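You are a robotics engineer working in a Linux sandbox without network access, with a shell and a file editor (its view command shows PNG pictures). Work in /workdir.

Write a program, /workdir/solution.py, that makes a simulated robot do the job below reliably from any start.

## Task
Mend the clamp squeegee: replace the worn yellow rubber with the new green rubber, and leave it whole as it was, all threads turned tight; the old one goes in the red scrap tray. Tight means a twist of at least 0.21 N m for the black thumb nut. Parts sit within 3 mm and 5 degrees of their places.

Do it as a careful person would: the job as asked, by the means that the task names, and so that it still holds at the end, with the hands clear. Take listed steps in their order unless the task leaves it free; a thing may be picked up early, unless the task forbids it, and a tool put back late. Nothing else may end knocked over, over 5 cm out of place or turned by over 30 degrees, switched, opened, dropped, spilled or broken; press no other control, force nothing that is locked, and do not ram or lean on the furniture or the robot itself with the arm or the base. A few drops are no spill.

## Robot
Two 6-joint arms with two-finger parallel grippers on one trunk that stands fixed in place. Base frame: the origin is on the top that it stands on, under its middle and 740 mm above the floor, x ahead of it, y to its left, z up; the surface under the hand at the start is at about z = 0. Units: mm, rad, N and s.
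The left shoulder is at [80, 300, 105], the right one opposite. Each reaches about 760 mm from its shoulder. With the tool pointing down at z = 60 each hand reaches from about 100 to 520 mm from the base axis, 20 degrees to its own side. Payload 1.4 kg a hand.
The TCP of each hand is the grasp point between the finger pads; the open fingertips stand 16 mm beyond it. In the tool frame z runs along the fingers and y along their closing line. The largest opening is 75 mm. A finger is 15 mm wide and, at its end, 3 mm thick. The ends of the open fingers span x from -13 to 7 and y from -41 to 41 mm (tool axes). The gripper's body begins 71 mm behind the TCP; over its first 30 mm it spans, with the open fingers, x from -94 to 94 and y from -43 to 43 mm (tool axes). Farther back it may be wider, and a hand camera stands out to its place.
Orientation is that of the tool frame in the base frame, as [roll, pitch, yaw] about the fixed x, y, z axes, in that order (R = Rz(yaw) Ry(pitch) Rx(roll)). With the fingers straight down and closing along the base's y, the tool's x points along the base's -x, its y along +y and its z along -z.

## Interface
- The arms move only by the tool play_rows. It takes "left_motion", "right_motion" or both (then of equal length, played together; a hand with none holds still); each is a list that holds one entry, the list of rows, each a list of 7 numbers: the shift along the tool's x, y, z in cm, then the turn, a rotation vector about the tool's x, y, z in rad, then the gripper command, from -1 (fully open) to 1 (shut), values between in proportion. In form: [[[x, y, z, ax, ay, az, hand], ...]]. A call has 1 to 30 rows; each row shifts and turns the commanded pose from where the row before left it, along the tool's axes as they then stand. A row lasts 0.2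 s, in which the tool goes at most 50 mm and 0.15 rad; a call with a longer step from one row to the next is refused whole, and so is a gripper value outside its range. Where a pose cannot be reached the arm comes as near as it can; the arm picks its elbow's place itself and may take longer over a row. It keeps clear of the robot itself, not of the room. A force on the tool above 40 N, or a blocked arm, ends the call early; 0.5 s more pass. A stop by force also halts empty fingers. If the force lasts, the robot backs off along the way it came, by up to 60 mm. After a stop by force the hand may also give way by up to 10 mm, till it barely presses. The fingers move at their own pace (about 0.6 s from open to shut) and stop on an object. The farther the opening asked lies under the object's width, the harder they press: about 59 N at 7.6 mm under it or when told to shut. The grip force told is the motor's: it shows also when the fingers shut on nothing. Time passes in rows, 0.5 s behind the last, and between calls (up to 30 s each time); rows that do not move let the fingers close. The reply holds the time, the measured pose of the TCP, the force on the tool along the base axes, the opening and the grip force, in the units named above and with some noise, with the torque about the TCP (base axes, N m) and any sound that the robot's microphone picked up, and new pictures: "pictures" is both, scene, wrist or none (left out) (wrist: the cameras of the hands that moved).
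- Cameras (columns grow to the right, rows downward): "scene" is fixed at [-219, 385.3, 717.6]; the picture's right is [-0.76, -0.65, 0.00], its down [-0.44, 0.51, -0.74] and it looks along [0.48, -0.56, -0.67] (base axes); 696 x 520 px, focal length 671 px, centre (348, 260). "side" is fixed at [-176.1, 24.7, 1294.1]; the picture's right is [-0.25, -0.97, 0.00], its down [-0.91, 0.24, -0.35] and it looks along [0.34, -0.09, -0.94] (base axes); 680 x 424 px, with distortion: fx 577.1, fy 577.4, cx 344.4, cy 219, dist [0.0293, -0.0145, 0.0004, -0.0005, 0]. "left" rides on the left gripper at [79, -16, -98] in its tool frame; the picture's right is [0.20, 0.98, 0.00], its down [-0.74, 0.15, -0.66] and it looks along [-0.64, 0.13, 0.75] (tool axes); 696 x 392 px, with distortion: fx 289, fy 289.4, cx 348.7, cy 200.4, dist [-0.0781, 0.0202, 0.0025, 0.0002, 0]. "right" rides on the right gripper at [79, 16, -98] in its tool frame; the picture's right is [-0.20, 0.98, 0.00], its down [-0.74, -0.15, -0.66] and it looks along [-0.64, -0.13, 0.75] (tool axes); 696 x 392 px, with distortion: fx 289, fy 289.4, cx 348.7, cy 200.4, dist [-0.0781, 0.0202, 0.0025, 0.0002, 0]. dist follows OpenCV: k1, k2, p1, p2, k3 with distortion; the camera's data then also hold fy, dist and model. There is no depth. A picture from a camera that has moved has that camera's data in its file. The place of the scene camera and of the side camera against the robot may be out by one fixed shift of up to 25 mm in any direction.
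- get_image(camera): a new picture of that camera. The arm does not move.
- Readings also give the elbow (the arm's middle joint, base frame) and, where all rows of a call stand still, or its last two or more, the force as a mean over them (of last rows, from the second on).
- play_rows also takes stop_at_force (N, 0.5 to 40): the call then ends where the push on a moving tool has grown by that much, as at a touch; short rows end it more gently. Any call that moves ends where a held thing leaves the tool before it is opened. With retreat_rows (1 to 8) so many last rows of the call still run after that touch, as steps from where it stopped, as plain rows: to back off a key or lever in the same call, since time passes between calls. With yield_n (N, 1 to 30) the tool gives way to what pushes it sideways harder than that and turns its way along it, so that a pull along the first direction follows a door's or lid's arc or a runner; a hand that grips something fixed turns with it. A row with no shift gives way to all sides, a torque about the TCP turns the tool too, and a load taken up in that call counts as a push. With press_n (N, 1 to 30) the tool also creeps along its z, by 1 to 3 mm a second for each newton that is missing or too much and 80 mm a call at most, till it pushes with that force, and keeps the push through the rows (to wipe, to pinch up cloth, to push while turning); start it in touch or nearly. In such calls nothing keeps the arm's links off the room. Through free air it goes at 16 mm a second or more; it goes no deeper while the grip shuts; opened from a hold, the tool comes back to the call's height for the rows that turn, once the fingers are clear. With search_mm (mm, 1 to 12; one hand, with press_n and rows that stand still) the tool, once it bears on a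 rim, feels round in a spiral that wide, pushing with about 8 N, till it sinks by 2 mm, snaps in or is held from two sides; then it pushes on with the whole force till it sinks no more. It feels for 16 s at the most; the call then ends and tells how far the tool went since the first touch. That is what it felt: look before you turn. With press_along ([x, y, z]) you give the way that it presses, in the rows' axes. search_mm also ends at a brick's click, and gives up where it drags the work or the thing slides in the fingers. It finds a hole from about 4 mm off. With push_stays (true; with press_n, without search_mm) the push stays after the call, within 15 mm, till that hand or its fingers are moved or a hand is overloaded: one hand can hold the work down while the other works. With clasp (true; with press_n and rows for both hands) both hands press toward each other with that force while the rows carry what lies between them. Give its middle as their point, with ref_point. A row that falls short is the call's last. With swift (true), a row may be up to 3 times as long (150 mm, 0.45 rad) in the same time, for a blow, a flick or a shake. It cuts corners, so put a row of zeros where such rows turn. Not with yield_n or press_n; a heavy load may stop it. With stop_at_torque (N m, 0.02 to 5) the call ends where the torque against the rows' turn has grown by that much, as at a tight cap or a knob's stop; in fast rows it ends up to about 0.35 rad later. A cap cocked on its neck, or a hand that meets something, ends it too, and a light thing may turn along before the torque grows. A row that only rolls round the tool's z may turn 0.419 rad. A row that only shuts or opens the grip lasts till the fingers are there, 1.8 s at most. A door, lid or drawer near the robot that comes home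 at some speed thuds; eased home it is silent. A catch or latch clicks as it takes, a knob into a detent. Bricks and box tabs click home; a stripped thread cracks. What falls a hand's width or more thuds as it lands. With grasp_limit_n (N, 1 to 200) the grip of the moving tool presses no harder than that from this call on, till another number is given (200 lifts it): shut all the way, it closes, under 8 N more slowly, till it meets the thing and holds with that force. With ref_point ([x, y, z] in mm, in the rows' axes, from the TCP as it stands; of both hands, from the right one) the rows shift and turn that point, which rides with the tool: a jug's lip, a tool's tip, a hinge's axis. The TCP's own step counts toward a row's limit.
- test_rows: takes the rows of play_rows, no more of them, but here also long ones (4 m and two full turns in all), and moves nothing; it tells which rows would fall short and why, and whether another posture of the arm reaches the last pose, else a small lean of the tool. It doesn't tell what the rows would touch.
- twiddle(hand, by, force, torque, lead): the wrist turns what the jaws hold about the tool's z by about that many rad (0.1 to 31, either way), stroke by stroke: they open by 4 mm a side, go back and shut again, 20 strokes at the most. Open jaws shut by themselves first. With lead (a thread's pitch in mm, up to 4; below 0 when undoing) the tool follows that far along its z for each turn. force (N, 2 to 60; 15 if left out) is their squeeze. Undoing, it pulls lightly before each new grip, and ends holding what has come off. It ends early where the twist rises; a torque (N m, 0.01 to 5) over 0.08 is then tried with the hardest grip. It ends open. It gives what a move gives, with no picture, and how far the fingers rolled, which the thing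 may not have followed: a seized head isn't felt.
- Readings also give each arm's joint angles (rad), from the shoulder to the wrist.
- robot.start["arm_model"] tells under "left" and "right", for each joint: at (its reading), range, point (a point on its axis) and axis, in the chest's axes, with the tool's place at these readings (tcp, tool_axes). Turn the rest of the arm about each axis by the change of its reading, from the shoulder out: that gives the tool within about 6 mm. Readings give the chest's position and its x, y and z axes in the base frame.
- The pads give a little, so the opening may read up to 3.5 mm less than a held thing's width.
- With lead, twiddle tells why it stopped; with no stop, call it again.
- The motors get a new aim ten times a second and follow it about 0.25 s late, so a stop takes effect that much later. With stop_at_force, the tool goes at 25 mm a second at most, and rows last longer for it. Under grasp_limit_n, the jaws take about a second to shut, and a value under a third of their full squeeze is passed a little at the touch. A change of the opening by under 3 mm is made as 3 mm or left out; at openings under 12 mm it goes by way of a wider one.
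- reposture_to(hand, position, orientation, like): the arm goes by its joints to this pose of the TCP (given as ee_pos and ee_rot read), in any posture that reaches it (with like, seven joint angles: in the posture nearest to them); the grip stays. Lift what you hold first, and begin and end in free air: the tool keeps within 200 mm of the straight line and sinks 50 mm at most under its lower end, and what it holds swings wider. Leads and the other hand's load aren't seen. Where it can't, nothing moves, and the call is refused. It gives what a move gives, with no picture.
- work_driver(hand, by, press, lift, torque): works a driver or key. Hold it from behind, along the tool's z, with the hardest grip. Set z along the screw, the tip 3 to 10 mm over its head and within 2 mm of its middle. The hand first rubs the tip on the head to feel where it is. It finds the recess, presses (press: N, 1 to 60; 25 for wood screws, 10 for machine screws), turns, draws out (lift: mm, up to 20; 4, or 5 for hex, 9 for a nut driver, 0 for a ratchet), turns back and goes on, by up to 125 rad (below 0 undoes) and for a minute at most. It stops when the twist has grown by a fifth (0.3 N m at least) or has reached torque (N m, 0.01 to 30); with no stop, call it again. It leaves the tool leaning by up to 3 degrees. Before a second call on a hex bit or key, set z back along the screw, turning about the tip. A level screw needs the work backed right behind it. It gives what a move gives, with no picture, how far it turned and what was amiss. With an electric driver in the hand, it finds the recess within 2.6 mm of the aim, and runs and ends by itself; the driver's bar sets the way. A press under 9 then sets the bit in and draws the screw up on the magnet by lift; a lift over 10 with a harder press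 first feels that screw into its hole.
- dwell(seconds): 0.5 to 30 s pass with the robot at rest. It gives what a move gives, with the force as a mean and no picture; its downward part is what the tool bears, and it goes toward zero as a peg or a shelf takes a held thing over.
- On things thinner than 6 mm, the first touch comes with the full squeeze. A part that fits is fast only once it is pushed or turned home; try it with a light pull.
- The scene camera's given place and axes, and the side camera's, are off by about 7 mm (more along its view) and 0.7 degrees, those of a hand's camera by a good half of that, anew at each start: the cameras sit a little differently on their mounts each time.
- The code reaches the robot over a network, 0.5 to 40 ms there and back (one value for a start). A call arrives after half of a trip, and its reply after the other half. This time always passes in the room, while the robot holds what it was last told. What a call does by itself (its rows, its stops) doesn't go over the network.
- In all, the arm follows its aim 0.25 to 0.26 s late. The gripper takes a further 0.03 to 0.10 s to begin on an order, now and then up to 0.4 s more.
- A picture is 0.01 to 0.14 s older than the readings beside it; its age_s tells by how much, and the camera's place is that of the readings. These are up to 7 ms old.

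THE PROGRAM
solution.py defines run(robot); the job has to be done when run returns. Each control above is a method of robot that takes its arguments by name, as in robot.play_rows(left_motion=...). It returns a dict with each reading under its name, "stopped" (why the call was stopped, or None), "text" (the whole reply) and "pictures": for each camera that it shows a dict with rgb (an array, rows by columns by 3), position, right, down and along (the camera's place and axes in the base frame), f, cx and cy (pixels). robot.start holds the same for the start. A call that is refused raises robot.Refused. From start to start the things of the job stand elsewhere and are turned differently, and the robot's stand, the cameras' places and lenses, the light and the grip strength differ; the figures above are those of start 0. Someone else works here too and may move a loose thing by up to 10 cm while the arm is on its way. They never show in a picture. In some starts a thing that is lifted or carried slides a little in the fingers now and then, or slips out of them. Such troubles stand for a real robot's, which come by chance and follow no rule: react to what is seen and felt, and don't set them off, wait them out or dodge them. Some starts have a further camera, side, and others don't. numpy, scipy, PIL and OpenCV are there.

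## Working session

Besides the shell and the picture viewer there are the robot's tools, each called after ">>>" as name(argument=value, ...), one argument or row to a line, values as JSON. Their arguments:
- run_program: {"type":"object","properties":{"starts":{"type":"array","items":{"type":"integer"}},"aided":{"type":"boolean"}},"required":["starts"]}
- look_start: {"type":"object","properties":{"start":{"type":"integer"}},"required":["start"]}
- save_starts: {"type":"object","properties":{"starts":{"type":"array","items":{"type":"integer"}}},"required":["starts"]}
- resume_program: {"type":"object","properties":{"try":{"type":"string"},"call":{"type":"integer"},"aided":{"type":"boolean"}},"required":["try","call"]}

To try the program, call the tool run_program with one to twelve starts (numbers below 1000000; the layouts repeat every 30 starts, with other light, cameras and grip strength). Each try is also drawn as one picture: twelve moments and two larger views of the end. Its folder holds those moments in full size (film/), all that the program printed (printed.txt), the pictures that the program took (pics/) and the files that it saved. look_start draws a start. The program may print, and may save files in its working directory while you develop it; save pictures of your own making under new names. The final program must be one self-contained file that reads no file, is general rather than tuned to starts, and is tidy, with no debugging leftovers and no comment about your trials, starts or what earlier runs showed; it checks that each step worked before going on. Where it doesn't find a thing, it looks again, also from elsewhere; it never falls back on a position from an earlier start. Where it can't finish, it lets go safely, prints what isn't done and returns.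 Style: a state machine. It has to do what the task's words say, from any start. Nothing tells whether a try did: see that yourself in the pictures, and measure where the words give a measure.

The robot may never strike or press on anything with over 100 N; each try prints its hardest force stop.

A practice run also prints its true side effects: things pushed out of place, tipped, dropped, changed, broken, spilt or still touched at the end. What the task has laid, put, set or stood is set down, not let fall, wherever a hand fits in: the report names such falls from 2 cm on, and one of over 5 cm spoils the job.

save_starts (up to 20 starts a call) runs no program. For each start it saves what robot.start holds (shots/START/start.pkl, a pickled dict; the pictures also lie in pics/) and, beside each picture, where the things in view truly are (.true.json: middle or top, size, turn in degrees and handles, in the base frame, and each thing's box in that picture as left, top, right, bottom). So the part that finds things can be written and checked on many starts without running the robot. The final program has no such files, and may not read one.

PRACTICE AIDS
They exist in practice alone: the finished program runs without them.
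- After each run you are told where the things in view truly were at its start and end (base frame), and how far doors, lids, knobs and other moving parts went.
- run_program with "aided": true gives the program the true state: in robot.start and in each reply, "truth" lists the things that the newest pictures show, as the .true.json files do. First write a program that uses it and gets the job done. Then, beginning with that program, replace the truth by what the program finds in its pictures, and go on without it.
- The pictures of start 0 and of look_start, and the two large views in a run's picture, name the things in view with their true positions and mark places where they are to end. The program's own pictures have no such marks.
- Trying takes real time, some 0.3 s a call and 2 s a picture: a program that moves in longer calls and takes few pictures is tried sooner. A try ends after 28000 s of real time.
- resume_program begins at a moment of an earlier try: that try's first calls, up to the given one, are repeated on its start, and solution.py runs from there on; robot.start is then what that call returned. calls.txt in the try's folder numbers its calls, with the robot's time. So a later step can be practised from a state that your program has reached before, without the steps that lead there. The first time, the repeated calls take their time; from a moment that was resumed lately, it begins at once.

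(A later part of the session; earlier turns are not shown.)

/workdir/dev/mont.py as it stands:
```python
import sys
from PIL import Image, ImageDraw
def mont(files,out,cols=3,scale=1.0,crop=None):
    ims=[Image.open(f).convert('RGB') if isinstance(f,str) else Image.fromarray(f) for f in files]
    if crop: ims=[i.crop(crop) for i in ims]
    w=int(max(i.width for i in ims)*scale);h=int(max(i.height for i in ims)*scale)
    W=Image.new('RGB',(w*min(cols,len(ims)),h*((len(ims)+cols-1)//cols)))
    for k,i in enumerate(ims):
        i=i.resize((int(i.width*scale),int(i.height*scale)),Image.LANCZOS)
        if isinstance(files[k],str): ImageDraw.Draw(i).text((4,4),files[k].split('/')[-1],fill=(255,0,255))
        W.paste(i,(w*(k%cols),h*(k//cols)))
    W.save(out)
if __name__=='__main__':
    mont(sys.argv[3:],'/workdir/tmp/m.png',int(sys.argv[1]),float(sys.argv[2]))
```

```bash
cd /workdir/dev; wc -l src/*.py; cat build.sh; cat src/a_geom.py src/b_vision.py
```

```text
   69 src/a_geom.py
  172 src/b_vision.py
  126 src/c_things.py
  222 src/d_arm.py
  161 src/e_scene.py
  251 src/f_handling.py
  325 src/g_job.py
 1326 total
#!/bin/bash
# usage: build.sh [RESUME_PKL] [UNTIL] [extra.py]
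cd /workdir/dev
cat src/[a-z]_*.py dbg.py > core.py
( cat src/[a-z]_*.py dbg.py hooks.py $3; echo "RESUME='$1'; UNTIL='$2'; QUIET=${QUIET:-0}" ) > ../solution.py
python3 -m pyflakes ../solution.py 2>/dev/null | head; python3 -c "import ast;ast.parse(open('/workdir/solution.py').read())"
"""Mend the clamp squeegee: swap its worn yellow rubber for the new green one.

All places are kept in the board's frame: the origin lies on the table top, under the middle
between the two studs; x points to the handle's grip, y along the studs, z up (mm, rad).
The hand cameras tie the arms to that frame by fitting the parts' outlines to their pictures.
"""
from enum import Enum

import cv2
import numpy as np
from scipy import ndimage
from scipy.spatial import ConvexHull
from scipy.spatial.transform import Rotation

DEG = np.pi / 180


# ---------------------------------------------------------------- rigid transforms

def rigid(position, rotation):
    pose = np.eye(4)
    pose[:3, :3], pose[:3, 3] = rotation, position
    return pose


def from_twist(twist):
    return rigid(twist[:3], cv2.Rodrigues(np.array(twist[3:], float))[0])


def to_twist(pose):
    return np.r_[pose[:3, 3], Rotation.from_matrix(pose[:3, :3]).as_rotvec()]


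def at(x=0.0, y=0.0, z=0.0, yaw=0.0):
    return from_twist([x, y, z, 0, 0, yaw])


def inv(pose):
    return rigid(-pose[:3, :3].T @ pose[:3, 3], pose[:3, :3].T)


def apply(pose, points):
    return np.asarray(points) @ pose[:3, :3].T + pose[:3, 3]


def yaw_of(pose):
    return np.arctan2(pose[1, 0] - pose[0, 1], pose[0, 0] + pose[1, 1])


def tilt_of(pose):
    return np.arccos(np.clip(abs(pose[2, 2]), 0, 1))


def raised(pose, height):
    """The pose, lifted to that height if it is lower."""
    return at(z=max(0.0, height - pose[2, 3])) @ pose


def wrap(angle, period=2 * np.pi):
    return (angle + period / 2) % period - period / 2


def norm(vectors):
    return np.linalg.norm(vectors, axis=-1)


DOWN = np.diag([-1.0, 1.0, -1.0, 1.0])   # the tool pointing down, its camera looking along +x


# ---------------------------------------------------------------- pictures

def ramp(value, zero, one):
    return np.clip((value - zero) / (one - zero), 0, 1)


def looks_like(rgb, material, level):
    """How well colours match a material (0 to 1); 'a|b' is either, '~a' is anything else."""
    if material[0] == '~':
        return 1 - looks_like(rgb, material[1:], level)
    if '|' in material:
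        return np.max([looks_like(rgb, name, level) for name in material.split('|')], axis=0)
    green = rgb[..., 1] + 4
    r, b, light = np.log((rgb[..., 0] + 4) / green), np.log((rgb[..., 2] + 4) / green), green / level
    ruddy = r + 0.45 * b
    if material == 'wood':
        return (ramp(r, .02, .08) * ramp(ruddy, .14, .07) * ramp(b, -.12, -.2)
                * ramp(b, -.8, -.62) * ramp(light, .35, .55))
    if material == 'mat':
        return ramp(r, .02, -.06) * ramp(r, -.45, -.3)
    if material == 'green':
        return ramp(r, -.18, -.3) * ramp(r + b, -.42, -.56)
    if material == 'red':
        return ramp(r, .5, .7) * ramp(b, -.6, -.45)
    if material == 'yellow':
        return ramp(b, -.48, -.62) * ramp(r, .42, .32) * ramp(r, 0, .1) * ramp(light, .35, .5)
    if material == 'brown':
        return ramp(ruddy, .04, .1) * ramp(r, .7, .55) * ramp(light, .85, .65)
    if material == 'black':
        return ramp(light, .62, .42) * ramp(ruddy, .12, .06) * ramp(r, -.2, -.1)
    if material == 'metal':
        return ramp(b, -.24, -.12) * ramp(abs(r - .02), .16, .09) * ramp(light, .3, .45)
    return np.ones_like(green)


class View:
    """One picture with its lens; `hidden` marks the pixels that the fingers cover."""

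    def __init__(self, picture):
        self.rgb = picture['rgb'].astype(np.float32)
        self.size = np.array(self.rgb.shape[1::-1])
        self.focal = np.array([picture['f'], picture.get('fy', picture['f'])])
        self.centre = np.array([picture['cx'], picture['cy']])
        self.dist = picture.get('dist', np.zeros(5))
        axes = np.array([picture['right'], picture['down'], picture['along']]).T
        self.told_pose = rigid(picture['position'], Rotation.from_matrix(axes).as_matrix())
        self.hidden = np.zeros(self.rgb.shape[:2], np.uint8)
        self.level = 160.0

    def project(self, points):
        """Pixels of points given in the camera's axes."""
        xy = np.clip(points[..., :2] / np.maximum(points[..., 2:], 1e-3), -2, 2)
        x, y = xy[..., 0], xy[..., 1]
        k1, k2, p1, p2, k3 = self.dist
        r2 = x * x + y * y
        radial = 1 + r2 * (k1 + r2 * (k2 + r2 * k3))
        bent = [x * radial + 2 * p1 * x * y + p2 * (r2 + 2 * x * x),
                y * radial + 2 * p2 * x * y + p1 * (r2 + 2 * y * y)]
        return np.stack(bent, axis=-1) * self.focal + self.centre

    def colours(self, pixels):
        return cv2.remap(self.rgb, pixels.astype(np.float32), None, cv2.INTER_LINEAR,
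                         borderMode=cv2.BORDER_REPLICATE)

    def sees(self, pixels):
        return cv2.remap(self.hidden, pixels.astype(np.float32), None, cv2.INTER_NEAREST,
                         borderMode=cv2.BORDER_CONSTANT, borderValue=255) == 0

    def find_edges(self, pixels, normals, inner, outer, window):
        """Offset along each normal to the best edge from `inner` to `outer`, and its quality."""
        steps = np.arange(-window - 3, window + 3.01, 0.5)
        line = pixels[:, None] + steps[None, :, None] * normals[:, None]
        across = (normals[:, ::-1] * [-1, 1])[:, None]
        profile = sum(self.colours(line + shift * across) for shift in (-1.2, 0, 1.2)) / 3
        seen = self.sees(line)
        smooth = ndimage.uniform_filter1d(profile, 3, axis=1)
        inside, outside = smooth[:, 2:-10], smooth[:, 10:-2]
        change = (outside - inside) / (norm(outside - inside)[..., None] + 1e-6)
        slope = 2 * ndimage.gaussian_filter1d(profile, 1.4, axis=1, order=1)
        before, here, after = [(slope[:, 6 + k:len(steps) - 6 + k] * change).sum(2) for k in (-1, 0, 1)]
        if outer == 'lighter':
            beyond = ramp(outside[..., 1] / (inside[..., 1] + 1), 1.08, 1.25)
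        else:
            beyond = looks_like(outside, outer, self.level)
        quality = (looks_like(inside, inner, self.level) * beyond
                   * ramp(here / ramp(inside.max(2), -60, 100), 1.5, 6) * (here >= before) * (here > after)
                   * (seen[:, 2:-10] & seen[:, 6:-6] & seen[:, 10:-2]))
        offsets = steps[6:-6]
        merit = quality * np.sqrt(np.maximum(here, 0)) * (1 - 0.4 * (offsets / window) ** 2)
        best = np.arange(len(pixels)), np.argmax(merit, axis=1)
        fine = 0.25 * (after - before)[best] / np.maximum((2 * here - before - after)[best], 1e-6)
        return offsets[best[1]] + np.clip(fine, -0.25, 0.25), quality[best]


class Shape:
    """A convex solid or flat face whose outline shows as an edge from `inner` to `outer`."""

    def __init__(self, vertices, inner=None, outer='any', noise=0.5, hollow=False):
        self.vertices = np.array(vertices, float)
        self.inner, self.outer, self.noise = inner, outer, noise
        self.middle = self.vertices.mean(axis=0)
        self.flat = np.ptp(self.vertices[:, 2]) < 1e-6
        self.hollow, self.solid = hollow, not (self.flat or hollow)
        if self.flat:
            order = np.arange(len(self.vertices))
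            self.edges = np.c_[order, np.roll(order, -1)]
            return
        hull = ConvexHull(self.vertices)
        self.planes = hull.equations
        self.walls = np.unique(self.planes.round(6), axis=0)
        creases = [(np.delete(corners, k), (face, other))
                   for face, corners in enumerate(hull.simplices)
                   for k, other in enumerate(hull.neighbors[face])
                   if other > face and abs(self.planes[face] - self.planes[other]).max() > 1e-6]
        self.edges, self.faces = map(np.array, zip(*creases))

    def outline(self, view, pose):
        """Points on the outline as seen with `pose` in the camera, their pixels and normals."""
        edges = self.edges
        if not self.flat:
            facing = self.planes @ inv(pose)[:, 3] > 0
            edges = edges[facing[self.faces[:, 0]] != facing[self.faces[:, 1]]]
        first, last = self.vertices[edges[:, 0]], self.vertices[edges[:, 1]]
        counts = np.ceil(norm(last - first) / 0.7).astype(int)
        edge = np.repeat(np.arange(len(edges)), counts)
        rank = np.arange(len(edge)) - (np.cumsum(counts) - counts)[edge] + 0.5
        step = (last - first)[edge] / counts[edge, None]
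        points = first[edge] + rank[:, None] * step
        pixels = view.project(apply(pose, points))
        along = view.project(apply(pose, points + step)) - pixels
        in_picture = (apply(pose, points)[:, 2] > 20) & ((pixels > 3) & (pixels < view.size - 4)).all(1)
        length = norm(along) * in_picture
        spacing = np.clip(length.sum() / 24, 1, 4)
        keep = np.diff(np.cumsum(length) // spacing, prepend=0) > 0
        points, pixels = points[keep], pixels[keep]
        normals = along[keep, ::-1] * [-1, 1] / length[keep, None]
        outward = pixels - view.project(apply(pose, points + 0.01 * (self.middle - points)))
        return points, pixels, normals * np.sign((normals * outward).sum(1))[:, None]

    def covers(self, eye, points, margin):
        """Which of the points this solid, grown by `margin`, hides from the eye."""
        height = self.walls[:, :3] @ eye + self.walls[:, 3] - margin
        rate = (points - eye) @ self.walls[:, :3].T
        cut = -height / np.where(abs(rate) < 1e-9, 1e-9, rate)
        enter, leave = np.where(rate < 0, cut, 0).max(1), np.where(rate >= 0, cut, 9).min(1)
        return (enter < leave) & (enter < 1)


def box(x0, x1, y0, y1, z0, z1, radius=0.0):
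    corners = np.array([(x, y, z) for x in (x0 + radius, x1 - radius)
                        for y in (y0 + radius, y1 - radius) for z in (z0 + radius, z1 - radius)])
    if not radius:
        return corners
    angles = np.linspace(0, np.pi / 2, 5)
    octant = np.unique(np.round([(np.cos(e) * np.cos(a), np.cos(e) * np.sin(a), np.sin(e))
                                 for e in angles for a in angles], 9), axis=0)
    return np.vstack([c + radius * octant * np.sign(c - corners.mean(0)) for c in corners])


def rectangle(x0, x1, y0, y1, z):
    return [(x0, y0, z), (x1, y0, z), (x1, y1, z), (x0, y1, z)]


def circle(x, y, z, radius):
    angles = np.arange(24) * np.pi / 12
    return np.c_[x + radius * np.cos(angles), y + radius * np.sin(angles), np.full(24, z)]


def cylinder(x, y, z0, z1, radius):
    return np.vstack([circle(x, y, z0, radius), circle(x, y, z1, radius)])
```

```bash
cd /workdir/dev; cat src/c_things.py src/d_arm.py
```

```text
# ---------------------------------------------------------------- the things of the job

BOARD_TOP, PLATE_TOP, RUBBER_TOP, BAR_TOP, STUD_TOP = 9.0, 17.0, 26.0, 38.0, 46.0
BOARD_SIZE = (-160, 120, -370, 370)
TRAY_FLOOR = 4.0
STUDS = (-60.0, 60.0)
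HARDEST = 200   # as a limit on the squeeze: none


def spread(xy, z, tilt, yaw):
    """Covariance of a pose from its deviations in mm and degrees."""
    return np.diag(np.square([xy, xy, z, tilt * DEG, tilt * DEG, yaw * DEG])) + 1e-12 * np.eye(6)


class Thing:
    """A rigid thing: its shapes, and the `mark` (a material and a face) to find it by from afar."""

    def __init__(self, name, pose, mark, shapes):
        self.name, self.pose, self.mark, self.shapes = name, pose, mark, shapes
        self.corners = np.vstack([shape.vertices for shape in shapes])
        self.doubt = spread(0.5, 0, 0, 0.3)
        self.holder = None   # while an arm holds it, `pose` is given in that arm's tool frame
        self.match = 0.0     # how well the last picture bore out its outline, from 0 to 1

    @property
    def seen(self):
        return self.match > 0.33

    def place(self):
        return self.holder.tool() @ self.pose if self.holder else self.pose

    def unsettle(self, xy, z, tilt, yaw):
        self.doubt = self.doubt + spread(xy, z, tilt, yaw)

    def judge(self, points, on_hole, fitting):
        """Sides, ends and holes each have to fit, or a shift along its length would pass unnoticed."""
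        on_end = abs(points[:, 1]) > max(self.corners[:, 1].max() - 4, 50)
        groups = [group for group in (on_hole, on_end, ~on_hole & ~on_end) if group.sum() >= 8]
        self.match = min(fitting[group].mean() for group in groups) if len(points) >= 24 else 0.0


class Board(Thing):
    def __init__(self):
        face = rectangle(*BOARD_SIZE, BOARD_TOP)
        cleats = [box(x0, x1, side * y0, side * y1, BOARD_TOP, 15) for side in (-1, 1)
                  for x0, x1, y0, y1 in ((-26.5, -16.5, 65, 95), (35, 85, 101.5, 111.5))]
        rests = [box(x - 8, x + 8, 303, 347, BOARD_TOP, PLATE_TOP) for x in (-90, 50)]
        super().__init__('board', at(), ('wood', face),
                         [Shape(face, 'wood', 'mat', 0.4), *map(Shape, cleats + rests)])
        self.doubt = spread(0, 0, 0, 0)

    def unsettle(self, xy, z, tilt, yaw):
        """The board is the frame of all places."""

    def judge(self, points, on_hole, fitting):
        self.match = fitting.mean() if len(points) >= 24 else 0.0


class Handle(Thing):
    def __init__(self):
        studs = [Shape(cylinder(0, y, PLATE_TOP, STUD_TOP, 2.8)) for y in STUDS]
        super().__init__('handle', at(), ('brown', rectangle(49, 90, -100, 100, 35)), [
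            Shape(box(48.7, 89.6, -99.7, 99.7, 18.5, 38.4, 6.6), 'brown', '~brown', 1.2),
            Shape(rectangle(-15, 90, -100, 100, PLATE_TOP - 0.2), 'metal', '~metal'),
            Shape(box(-15, 90, -100, 100, BOARD_TOP, PLATE_TOP)), Shape(box(50, 91, -99, 99, 16, 25)), *studs])


class Tray(Thing):
    def __init__(self):
        walls = [box(*extent, 0, 21.5) for side in (-1, 1)
                 for extent in ((side * 50, side * 54, -122, 122), (-52, 52, side * 120, side * 124))]
        super().__init__('scrap tray', at(-20, -270, BOARD_TOP, -np.pi / 2), ('red', rectangle(-55, 55, -125, 125, 16)), [
            Shape(box(-55.2, 55.2, -125.3, 125.3, 0, 22, 3.4), 'red', '~red', 1.0, hollow=True),
            Shape(box(-52, 52, -122, 122, 1, TRAY_FLOOR)), *map(Shape, walls)])


class Part(Thing):
    """A thing to pick up; its origin is on its underside, in the middle between its holes."""
    holes = [(0, y, 0) for y in STUDS]

    def __init__(self, name, pose, mark, shapes, grasp, width, squeeze):
        super().__init__(name, pose, mark, shapes)
        self.grasp, self.width, self.squeeze = grasp @ DOWN, width, squeeze

    def squash(self, opening):
        """Take the shape that it has between fingers this far apart."""


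class Rubber(Part):
    def __init__(self, name, pose, colour):
        self.colour = colour
        self.squash(np.inf)
        super().__init__(name, pose, (colour, rectangle(-35, 15, -100, 100, 9)), self.shapes,
                         at(-10, -5, 16.5, np.pi / 2), 48.5, 20)

    def squash(self, opening):
        half = np.clip(opening + 0.15, 46, 50) / 2
        self.shapes = [Shape(box(-10 - half, -10 + half, -100, 100, 0, 9), self.colour, '~' + self.colour),
                       *[Shape(circle(0, y, 9, 3.75), 'any', self.colour, 0.8) for y in STUDS]]


class Bar(Part):
    def __init__(self):
        face = rectangle(-14, 14, -100, 100, 11.8)
        holes = [Shape(circle(0, y, 11.9, 3.7), 'any', 'metal') for y in STUDS]
        super().__init__('clamp bar', at(z=RUBBER_TOP), ('metal', face),
                         [Shape(box(-14, 14, -100, 100, 0, 12)), Shape(face, 'metal'), *holes],
                         at(0, -5, 17.5, np.pi / 2), 27.4, HARDEST)


class Nut(Part):
    holes = [(0, 0, 0)]

    def __init__(self, name, stud):
        super().__init__(name, at(0, stud, BAR_TOP), ('black', circle(0, 0, 12, 15)), [
            Shape(cylinder(0, 0, 4.7, 15.7, 13.7), 'black', 'lighter', 0.8),
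            Shape(cylinder(0, 0, 0, 4.7, 7)), Shape(circle(0, 0, 16, 3.15), 'any', 'black')],
            at(-3.5, 0, 18.5), 26.8, HARDEST)
        self.stud = stud

    def judge(self, points, on_hole, fitting):
        """Half of a nut's rim may melt into its shadow, but its hole always shows."""
        shown = on_hole.sum() >= 8 and len(points) >= 24
        self.match = min(fitting[on_hole].mean(), 0.15 + fitting[~on_hole].mean()) if shown and not on_hole.all() else 0.0


# ---------------------------------------------------------------- the arms

class Chain:
    """The joints of one arm, as the robot describes them."""

    def __init__(self, model, chest):
        self.used = [i for i, axis in enumerate(model['axis']) if norm(axis) > 0.5]
        self.home = np.array(model['at'])[self.used]
        self.low, self.high = np.array(model['range'])[self.used].T + [[0.03], [-0.03]]
        self.points = apply(chest, np.array(model['point'])[self.used])
        axes = np.array(model['axis'])[self.used] @ chest[:3, :3].T
        self.axes = axes / norm(axes)[:, None]
        tool_axes = Rotation.from_matrix(np.array(model['tool_axes']).T).as_matrix()
        self.tool = chest @ rigid(model['tcp'], tool_axes)

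    def forward(self, joints, with_jacobian=False):
        pose, axes, points = np.eye(4), [], []
        for axis, point, turn in zip(self.axes, self.points, joints - self.home):
            axes.append(pose[:3, :3] @ axis)
            points.append(apply(pose, point))
            rotation = cv2.Rodrigues(axis * turn)[0]
            pose = pose @ rigid(point - rotation @ point, rotation)
        pose = pose @ self.tool
        if with_jacobian:
            return pose, np.c_[np.cross(axes, pose[:3, 3] - np.array(points)), axes].T
        return pose

    def inverse(self, goal, joints, offsets=0.0):
        """Joint readings for a pose; at a joint's limit the tool leans rather than miss the place."""
        weight = np.array([1, 1, 1, 40, 40, 40])
        for _ in range(40):
            pose, jacobian = self.forward(joints + offsets, True)
            turn = Rotation.from_matrix(goal[:3, :3] @ pose[:3, :3].T).as_rotvec()
            error = np.r_[goal[:3, 3] - pose[:3, 3], turn] * weight
            free = np.ones(6, bool)
            for _ in range(2):
                part = jacobian * weight[:, None] * free
                step = np.linalg.solve(part.T @ part + 4 * np.eye(6), part.T @ error)
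                free = ~(((joints <= self.low) & (step < 0)) | ((joints >= self.high) & (step > 0)))
            joints = np.clip(joints + step / max(1, abs(step).max() / 0.25), self.low, self.high)
            if abs(step).max() < 2e-5:
                break
        return joints


# The outline of the finger on the tool's +y side, y counted from its pad.
FINGER = np.array([[-43.1, 1.66, -27.35], [-7.1, -0.19, 13.56], [4.59, 0.32, 15.41],
                   [5.75, 2.74, 14.96], [5.95, 7.5, -12.71], [6.12, 25.0, -55.0]])
FINGER_ROOT = np.array([[7.0, 27.0, -58.0], [7.0, 28.0, -75.0], [-60.0, 0.0, -75.0]])
FULL_OPENING = 75.0
SHIVER = np.array([1, 1, -1, 1, 1, 1])


def fingers(points, opening):
    """Points of one finger, placed on both."""
    return [(points + [0, opening / 2, 0]) * [1, side, 1] for side in (-1, 1)]


class Arm:
    """One arm: where its tool truly is on the board, and how to bring it somewhere else.

    `errors` holds the six joints' offsets from their readings, then the board's x, y, z and yaw
    in the base frame. `lag` is how far each joint's command is ahead of the joint by friction.
    """
    ERROR_START = np.r_[np.full(6, 2.5 * DEG), 20, 20, 1.5, 2 * DEG]
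    ERROR_DRIFT = np.r_[np.array([0.2, 0.1, 0.1, 0.12, 0.15, 0.1]) * DEG, 0.1, 0.1, 0.1, 0]

    def __init__(self, robot, side):
        self.robot, self.side = robot, side
        start = robot.start
        self.chain = Chain(start['arm_model'][side], rigid(start['chest position'], np.array(start['chest axes']).T))
        self.assume_board(at())
        self.friction = np.array([0.25, 0.55, 0.47, 0.3, 0.32, 0.38]) * DEG
        self.lag, self.unsure = np.zeros(6), 30.0
        self.opening = FULL_OPENING
        self.note(start)
        self.command = self.plan = self.rest = self.joints
        self.load = None
        self.mount = inv(self.chain.forward(self.joints)) @ View(start['pictures'][side]).told_pose

    def note(self, reply):
        """Take in the readings of a reply."""
        def reading(name):
            return np.array(reply[f'{self.side}_{name}'])
        pose = rigid(reading('ee_pos'), Rotation.from_euler('xyz', reading('ee_rot')).as_matrix())
        self.joints = self.chain.inverse(pose, reading('joint angles')[self.chain.used])
        self.width, self.force, self.twist = float(reading('grip_width')), reading('ft_force'), reading('moment')[2]
        self.reply = reply
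        return reply

    def tool(self, errors=None, joints=None):
        errors = self.errors if errors is None else errors
        joints = self.joints if joints is None else joints
        return inv(at(*errors[6:])) @ self.chain.forward(joints + errors[:6])

    def joints_for(self, pose, near):
        return self.chain.inverse(at(*self.errors[6:]) @ pose, near, self.errors[:6])

    def aim(self):
        return self.tool(joints=self.plan)

    def assume_board(self, pose):
        self.errors = np.r_[np.zeros(6), pose[:3, 3], yaw_of(pose)]
        self.doubt = np.diag(self.ERROR_START ** 2)

    def foot(self):
        return apply(inv(at(*self.errors[6:])), self.chain.points[0] * [1, 1, 0])

    def bearing(self, pose):
        """The direction on the board from the arm's foot to a place: the middle of the wrist's range."""
        way = pose[:3, 3] - self.foot()
        return np.arctan2(way[1], way[0])

    def reaches(self, pose):
        near = np.r_[self.bearing(pose) + self.errors[9], self.rest[1:]]
        miss = to_twist(inv(pose) @ self.tool(joints=self.joints_for(pose, near)))
        return norm(miss[:3]) < 3 and norm(miss[3:]) < 6 * DEG

    def view(self):
        """The hand camera's picture, with the fingers masked."""
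        if self.side not in self.reply['pictures']:
            self.reply = dict(self.reply, pictures=self.robot.get_image(camera=self.side)['pictures'])
        view = View(self.reply['pictures'][self.side])
        body = np.array([[7, -70, -68], [7, 0, -68], [7, 70, -68], [7, 70, -95], [7, -70, -95]])
        for outline in [*fingers(np.vstack([FINGER, FINGER_ROOT]), self.width), body]:
            corners = view.project(apply(inv(self.mount), outline)).round().astype(np.int32)
            cv2.fillPoly(view.hidden, [corners], 255)
        view.hidden = cv2.dilate(view.hidden, np.ones((5, 5), np.uint8))
        return view

    def calibrate_mount(self):
        """Find how the camera sits on the hand from the outline of the fingers."""
        view = self.view()
        view.hidden[:] = 0
        counts = [20, 5, 2, 10, 20]
        piece = np.repeat(np.arange(5), counts)
        share = np.concatenate([np.arange(1, n + 1) / (n + 1) for n in counts])[:, None]
        points, ahead = [np.vstack(fingers(FINGER[piece] + part * np.diff(FINGER, axis=0)[piece], self.width))
                         for part in (share, share + 0.01)]
        sides = np.repeat([-1, 1], len(piece))[:, None]
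        scale = np.array([3, 3, 3, 0.003, 0.003, 0.003])
        told = inv(self.chain.forward(self.joints)) @ view.told_pose

        def pixels(shift, which=points):
            return view.project(apply(inv(told @ from_twist(shift * scale)), which))

        shift = np.zeros(6)
        for window in (28, 16, 8, 4, 3):
            along = pixels(shift, ahead) - pixels(shift)
            normals = along[:, ::-1] * [1, -1] * sides / norm(along)[:, None]
            offsets, quality = view.find_edges(pixels(shift), normals, 'black', '~black', window)
            found = pixels(shift) + offsets[:, None] * normals
            for _ in range(4):
                misses = ((pixels(shift) - found) * normals).sum(1)
                slopes = np.array([((pixels(shift + 1e-3 * unit) - pixels(shift)) * normals).sum(1) * 1e3
                                   for unit in np.eye(6)])
                weighted = slopes * 2 * (quality > 0.3) / (1 + (4 * misses / window) ** 2) ** 2
                shift = shift - np.linalg.solve(weighted @ slopes.T + np.eye(6), weighted @ misses + shift)
        self.mount = told @ from_twist(shift * scale)
        return np.mean((quality > 0.3) & (abs(misses) < 0.8))

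    def play(self, commands, opening=None, rest=1, look=False, **options):
        """Send the joints through `commands`; returns why the robot stopped early, if it did."""
        self.opening = self.opening if opening is None else opening
        grip = float(np.clip(1 - 2 * self.opening / FULL_OPENING, -1, 1))
        poses = [self.chain.forward(self.command)]
        for last, joints in zip([self.command, *commands], commands):
            twist = to_twist(inv(poses[-1]) @ self.chain.forward(joints)) / (3 if options.get('swift') else 1)
            count = 1 + int(max(norm(twist[:3]) / 46, norm(twist[3:]) / 0.14))
            poses += map(self.chain.forward, np.linspace(last, joints, count + 1)[1:])
        steps = [to_twist(inv(a) @ b) for a, b in zip(poses, poses[1:])] + [np.zeros(6)] * rest
        rows = [[*(step * [.1, .1, .1, 1, 1, 1]).tolist(), grip] for step in steps]
        self.command = commands[-1] if len(commands) else self.command
        for first in range(0, len(rows), 30):
            pictures = 'wrist' if look and first + 30 >= len(rows) else 'none'
            motion = {f'{self.side}_motion': [rows[first:first + 30]]}
            if self.note(self.robot.play_rows(**motion, pictures=pictures, **options))['stopped']:
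                break
        return self.reply['stopped']

    def route(self, goals, step, turn):
        """Commands along straight lines through the goals, ahead by what friction holds back."""
        pose, commands = self.tool(joints=self.plan), []
        for goal in goals:
            twist = to_twist(inv(pose) @ goal)
            if abs(yaw_of(goal @ DOWN) - yaw_of(pose @ DOWN)) > np.pi:   # the wrist has to go the long way
                twist[3:] *= 1 - 2 * np.pi / norm(twist[3:])
            count = int(max(1, np.ceil(norm(twist[:3]) / step), np.ceil(norm(twist[3:]) / turn)))
            for k in range(1, count + 1):
                joints = self.joints_for(pose @ from_twist(twist * k / count), self.plan)
                self.lag = np.clip(self.lag + 3 * (joints - self.plan), -self.friction, self.friction)
                self.plan = joints
                commands.append(joints + self.lag)
            pose = goal
        return commands

    def resync(self, scatter=6.0):
        """In free air, learn from where the joints came to rest where the command stands."""
        share = self.unsure / (self.unsure + scatter)
        self.plan = self.plan + share * (self.joints - self.plan)
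        self.command = self.plan + self.lag
        self.unsure *= 1 - share

    def move(self, *goals, step=25.0, turn=0.11, settle=False, free=True, **options):
        """Go through the goals. To settle, a fading shiver then frees the joints of their friction."""
        before = self.plan
        commands = self.route(goals, step, turn)
        self.unsure += 0.2 + 15 * np.sum((self.plan - before)[:5] ** 2)
        if settle:
            commands += [self.plan + (-1) ** k * size * self.friction * SHIVER
                         for k, size in enumerate(np.linspace(2.6, 0, 10))]
            self.lag = np.zeros(6)
        stopped = self.play(commands, **options)
        if stopped:
            self.lag, self.unsure = np.zeros(6), 1e3
        if free or stopped:
            self.resync(1.0 if settle else 6.0)
        if stopped:
            self.unsure = 100.0
        return stopped
```

```bash
cd /workdir/dev; cat src/e_scene.py; cat hooks.py; cat off.py
```

```text
# ---------------------------------------------------------------- what the cameras tell

NARROW, WIDE, WIDEST = (8, 4, 2.5), (20, 12, 6, 3, 2.5), (40, 30, 20, 12, 8, 4, 2.5)


def spot(sights, marks, area, yaws, cell, count=1):
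    """The likeliest poses of a pattern of marks within an area, in the frame of the cameras' poses.

    The pictures are laid flat at each mark's height, and the pattern is tried at every place and yaw.
    """
    reach = int(max(norm(np.array(face)[:, :2]).max() for _, face in marks) / cell) + 8
    xs, ys = [np.arange(low - reach * cell, high + reach * cell, cell) for low, high in (area[:2], area[2:])]
    ground = np.dstack(np.meshgrid(xs, ys))
    plans = []
    for material, face in marks:
        votes, voters = 0, 0
        for view, camera in sights:
            points = apply(inv(camera), np.insert(ground, 2, face[0][2], axis=2))
            pixels = view.project(points)
            shown = view.sees(pixels) & (points[..., 2] > 20)
            votes += shown * (1.3 * looks_like(view.colours(pixels), material, view.level) - 0.3)
            voters += shown
        plans.append(np.float32(votes / np.maximum(voters, 1)))
    best, best_yaw = -np.inf, 0
    for yaw in yaws:
        score = 0
        for plan, (_, face) in zip(plans, marks):
            stencil = np.zeros((2 * reach + 1,) * 2, np.float32)
            cv2.fillPoly(stencil, [np.int32(16 * (apply(at(yaw=yaw), face)[:, :2] / cell + reach))], 1, shift=4)
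            rim = cv2.dilate(stencil, np.ones((9, 9), np.uint8)) - stencil
            score += cv2.matchTemplate(plan, stencil - 0.6 * rim, cv2.TM_CCORR) / stencil.sum() / len(marks)
        best, best_yaw = np.maximum(best, score), np.where(score > best, yaw, best_yaw)
    found = []
    for _ in range(count):
        row, column = np.unravel_index(np.argmax(best), best.shape)
        if best[row, column] > 0.1:
            found.append(at(xs[column + reach], ys[row + reach], 0, best_yaw[row, column]))
        cv2.circle(best, (int(column), int(row)), int(18 / cell), -1, -1)
    return found


def footprint(points, margin=0.0):
    hull = cv2.convexHull(np.float32(points[:, :2]))
    return cv2.convexHull(np.float32(hull + circle(0, 0, 0, margin)[::3, :2]).reshape(-1, 2)) if margin else hull


class Scene:
    """The things and where they are; each picture corrects them and the arm that took it."""

    def __init__(self, things):
        self.things = things

    def floor(self, part, pose, margin):
        """The height of the highest other thing within `margin` of the part at that pose."""
        outline = footprint(apply(pose, part.corners), margin)
        solids = [apply(thing.pose, shape.vertices) for thing in self.things if thing is not part
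                  for shape in thing.shapes if shape.solid]
        return max([BOARD_TOP] + [solid[:, 2].max() for solid in solids
                                  if cv2.intersectConvexConvex(outline, footprint(solid))[0] > 0])

    def room(self, part, points):
        """How far the points stay from all other things; below zero, one is inside."""
        return min((apply(inv(thing.pose), points) @ shape.walls[:, :3].T + shape.walls[:, 3]).max(axis=1).min()
                   for thing in self.things if thing is not part for shape in thing.shapes if shape.solid)

    def edges(self, view, thing, poses, window):
        """A thing's visible outline points, the edges found for them, normals, weights and hole flags."""
        pose = poses[thing]
        parts = [(np.zeros((0, 3)), np.zeros((0, 2)), np.zeros((0, 2)), np.zeros(0), np.zeros(0, bool))]
        for shape in thing.shapes:
            if not shape.inner:
                continue
            points, pixels, normals = shape.outline(view, pose)
            if not len(points):
                continue
            shown = view.sees(pixels[None])[0]
            for other, other_pose in poses.items():
                back = inv(other_pose)
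                behind = apply(back @ pose, points)
                for cover in other.shapes:
                    if cover.solid and cover is not shape and not (shape.hollow and other is thing):
                        shown &= ~cover.covers(back[:3, 3], behind, -0.4 if other is thing else 0.6)
            if shown.any():
                points, pixels, normals = points[shown], pixels[shown], normals[shown]
                offsets, quality = view.find_edges(pixels, normals, shape.inner, shape.outer, window)
                weights = quality * (quality > 0.2) / shape.noise ** 2
                parts.append((points, pixels + offsets[:, None] * normals, normals, weights,
                              np.full(len(points), shape.inner == 'any')))
        return [np.concatenate(column) for column in zip(*parts)]

    def fit(self, arm, view, windows=NARROW, only=None):
        """Correct the arm's errors and all things' poses, or `only` one thing's, by a hand picture."""
        things = [only] if only else self.things
        blocks = [slice(10 + 6 * k, 16 + 6 * k) for k in range(len(things))]
        size = 10 + 6 * len(things)
        root = np.zeros((size, size))
        if not only:
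            root[:10, :10] = np.linalg.cholesky(arm.doubt + np.diag(arm.ERROR_DRIFT ** 2))
        for thing, block in zip(things, blocks):
            root[block, block] = np.linalg.cholesky(thing.doubt)

        def place(change):
            camera = arm.tool(arm.errors + change[:10]) @ arm.mount
            poses = {thing: inv(arm.mount if thing.holder else camera) @ thing.pose for thing in self.things}
            poses.update({thing: poses[thing] @ from_twist(change[block]) for thing, block in zip(things, blocks)})
            return camera, poses

        def linearise(change, found):
            camera, poses = place(change)
            motion = np.array([to_twist(inv(camera) @ arm.tool(arm.errors + change[:10] + 1e-5 * unit) @ arm.mount)
                               for unit in np.eye(10)]).T * 1e5
            misses, slopes = [], []
            for thing, block, (points, pixels, normals, *_) in zip(things, blocks, found):
                seen = apply(poses[thing], points)
                miss = ((view.project(seen) - pixels) * normals).sum(1)
                pull = np.array([((view.project(seen + 1e-3 * unit) - pixels) * normals).sum(1) - miss
                                 for unit in np.eye(3)]).T * 1e3
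                own = pull @ poses[thing][:3, :3]
                slope = np.zeros((len(points), size))
                slope[:, block] = np.c_[own, np.cross(points, own)]
                if not thing.holder:
                    slope[:, :10] = -np.c_[pull, np.cross(seen, pull)] @ motion
                misses.append(miss)
                slopes.append(slope)
            return misses, np.vstack(slopes) @ root

        state = np.zeros(size)
        for window in windows:
            poses = place(root @ state)[1]
            found = [self.edges(view, thing, poses, window) for thing in things]
            trust = 0.15 * np.concatenate([edges[3] for edges in found])
            for tolerance in (window / 2, window / 4, window / 5):
                misses, slopes = linearise(root @ state, found)
                miss = np.concatenate(misses)
                weighted = slopes.T * trust / (1 + (miss / max(tolerance, 0.7)) ** 2) ** 2
                information = weighted @ slopes + np.eye(size)
                state = state - np.linalg.solve(information, weighted @ miss + state)
        change, doubt = root @ state, root @ np.linalg.solve(information, root.T)
        misses = linearise(change, found)[0]
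        for thing, block, miss, (points, _, _, weights, on_hole) in zip(things, blocks, misses, found):
            thing.judge(points, on_hole, (abs(miss) < 1.2) & (weights > 0))
            if thing.seen:
                thing.pose, thing.doubt = thing.pose @ from_twist(change[block]), doubt[block, block]
        if not only and any(thing.seen and not thing.holder for thing in things):
            arm.errors, arm.doubt = arm.errors + change[:10], doubt[:10, :10]
        return things, found, misses

    def try_poses(self, arm, view, thing, guesses, doubt):
        """Fit a thing from each of the guesses and keep the best fit; tells whether one held."""
        results = [(0.0, thing.pose, thing.doubt)]
        for guess in guesses:
            thing.pose, thing.doubt = guess, doubt
            self.fit(arm, view, WIDE, only=thing)
            if thing.seen:
                results.append((thing.match, thing.pose, thing.doubt))
            if thing.match > 0.8:
                break
        thing.match, thing.pose, thing.doubt = max(results, key=lambda result: result[0])
        return thing.seen


import sys, types, traceback, builtins
LOG = open('log.txt', 'w')
def print(*a):
    builtins.print(*a, file=LOG, flush=True)
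    if str(a[0]).startswith(('Setback', 'The ', 'Not done', 'END')): builtins.print(f'c{NCALL[0]}', *a)
SHORT = {'board': 'B', 'handle': 'H', 'scrap tray': 'T', 'worn rubber': 'old', 'new rubber': 'new', 'clamp bar': 'bar', 'right nut': 'n0', 'left nut': 'n1'}
_fit, _play = Scene.fit, Arm.play
def callers(skip=('fit', 'look', 'watch', 'move', 'play', 'step', 'run', 'main', '<lambda>', 'callers', 'work')):
    return '/'.join([f.name for f in traceback.extract_stack() if f.filename.endswith('solution.py') and f.name not in skip][-2:])
def fit(self, arm, view, windows=NARROW, only=None):
    res = _fit(self, arm, view, windows, only)
    if only: print('      try', SHORT[only.name], ps(only.place()), '%.2f' % only.match); return res
    n = snap(self, arm, view, res)
    print(f'  #{n}', ps(arm.tool(), 1), ' '.join(f'{SHORT[t.name]}:{t.match:.2f}' for t, f in zip(res[0], res[1]) if len(f[0]) >= 24),
          ('load' + ps(arm.load.place()) + ' in' + ps(arm.load.grasp @ arm.load.pose) + ' H' + ps(self.things[1].pose)) if arm.load else '')
    if ORIGIN: print('     T', true_places())
    return res
def play(self, commands, *a, **k):
    out = _play(self, commands, *a, **k); r = self.reply; s = self.side
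    print(f"{r['time_s']:.0f} c{NCALL[0]} {s[0]} {callers()}", ps(self.tool(), 1), 'd', ps(inv(self.aim() @ DOWN) @ self.tool(), 1), 'F', np.round(r.get(s + '_mean force', self.force), 1), 'Mz', r[s + '_moment'][2], 'w', self.width, r[s + '_grasp_force'],
          'STOP ' + str(out) if out else '', ' '.join(f'{k}={v}' for k, v in r.items() if 'sound' in k or 'heard' in k))
    return out
Scene.fit, Arm.play = fit, play
NCALL, TRUTH, ORIGIN = [0], [[]], []
def true_places():
    if not ORIGIN: return ''
    return ' '.join('%s(%.0f %.0f %.0f y%.0f t%.0f)' % (t['name'][:4], *apply(inv(ORIGIN[0]), t['centre']), t['yaw'] + 90 - yaw_of(ORIGIN[0]) / DEG, t['tilt']) for t in TRUTH[0] if 'centre' in t and 'board' not in t['name'] and 'leaf' not in t['name'])
class Counting:
    def __init__(s, robot): s.r = robot; s.start = robot.start; s.Refused = robot.Refused
    def __getattr__(s, name):
        f = getattr(s.r, name)
        def g(**k):
            NCALL[0] += 1; r = f(**k)
            if r.get('truth'): TRUTH[0] = r['truth']
            odd = [l for l in r['text'].split('\n') if ('sound' in l or 'heard' in l or 'short' in l) and 'truth' not in l]
            if odd: print('   TEXT', odd)
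            return r
        return g
def attach(job, robot): job.robot = job.left.robot = job.right.robot = robot
_step = Job.step
def step(self):
    robot = self.robot; attach(self, None); pickle.dump((self, NCALL[0], robot.start), open(f'cp_{NCALL[0]:03d}_{self.state.name}.pkl', 'wb')); attach(self, robot)
    print('=====', self.state.name, 'call', NCALL[0])
    if self.state.name == UNTIL: raise SystemExit
    return _step(self)
Job.step = step
def run(robot):
    m = types.ModuleType(__name__); m.__dict__.update(globals()); sys.modules[__name__] = m
    robot = Counting(robot)
    if RESUME:
        job, NCALL[0], robot.start = pickle.load(open(RESUME, 'rb')); attach(job, robot)
    else: job = Job(robot)
    ORIGIN.extend(at(*t['centre'][:2], 0, (t['yaw'] + 90) * DEG) for t in robot.start.get('truth', []) if t['name'] == 'clamp bar')
    try: main(job)
    except SystemExit: pass
    finally: LOG.flush()
def main(job):
    while job.state not in (State.DONE, State.FAILED): job.step()
    print('END', job.state.name, {k.name: v for k, v in job.setbacks.items() if v})
from core import *
from scipy.optimize import least_squares
from mont import mont
class Fake:
    def __init__(s,n): s.start=pickle.load(open(f'/workdir/shots/{n%30}/start.pkl','rb'))
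_f={}
def state(run,i):
    f=pickle.load(open(f'/workdir/runs/{run}/fit/{i:03d}.pkl','rb'))
    n=int(run.split('start')[1].split('_')[0])%30
    n=n if n<20 else 0
    if n not in _f: _f[n]=Fake(n)
    J=Job(_f[n]); A=getattr(J,f['side']); A.joints,A.errors,A.mount,A.width=f['joints'],f['errors'].copy(),f['mount'],f['width']; A.plan=A.joints
    A.reply=dict(pictures={f['side']:f['pic']}); A.doubt=np.diag((A.ERROR_DRIFT*2+1e-4)**2)
    for t in J.scene.things:
        P,held,m=f['things'][t.name]; t.pose=P
        if held: t.holder=A; A.load=t; t.pose=inv(A.tool())@P; t.doubt=spread(1,1,1,1)
    return J,A,A.view()
def rays(v,U):
    K=np.array([[v.focal[0],0,v.centre[0]],[0,v.focal[1],v.centre[1]],[0,0,1]])
    n=cv2.undistortPointsIter(np.array(U,float).reshape(-1,1,2),K,np.array(v.dist,float),None,None,(3,30,1e-9)).reshape(-1,2);return np.c_[n,np.ones(len(n))]
```

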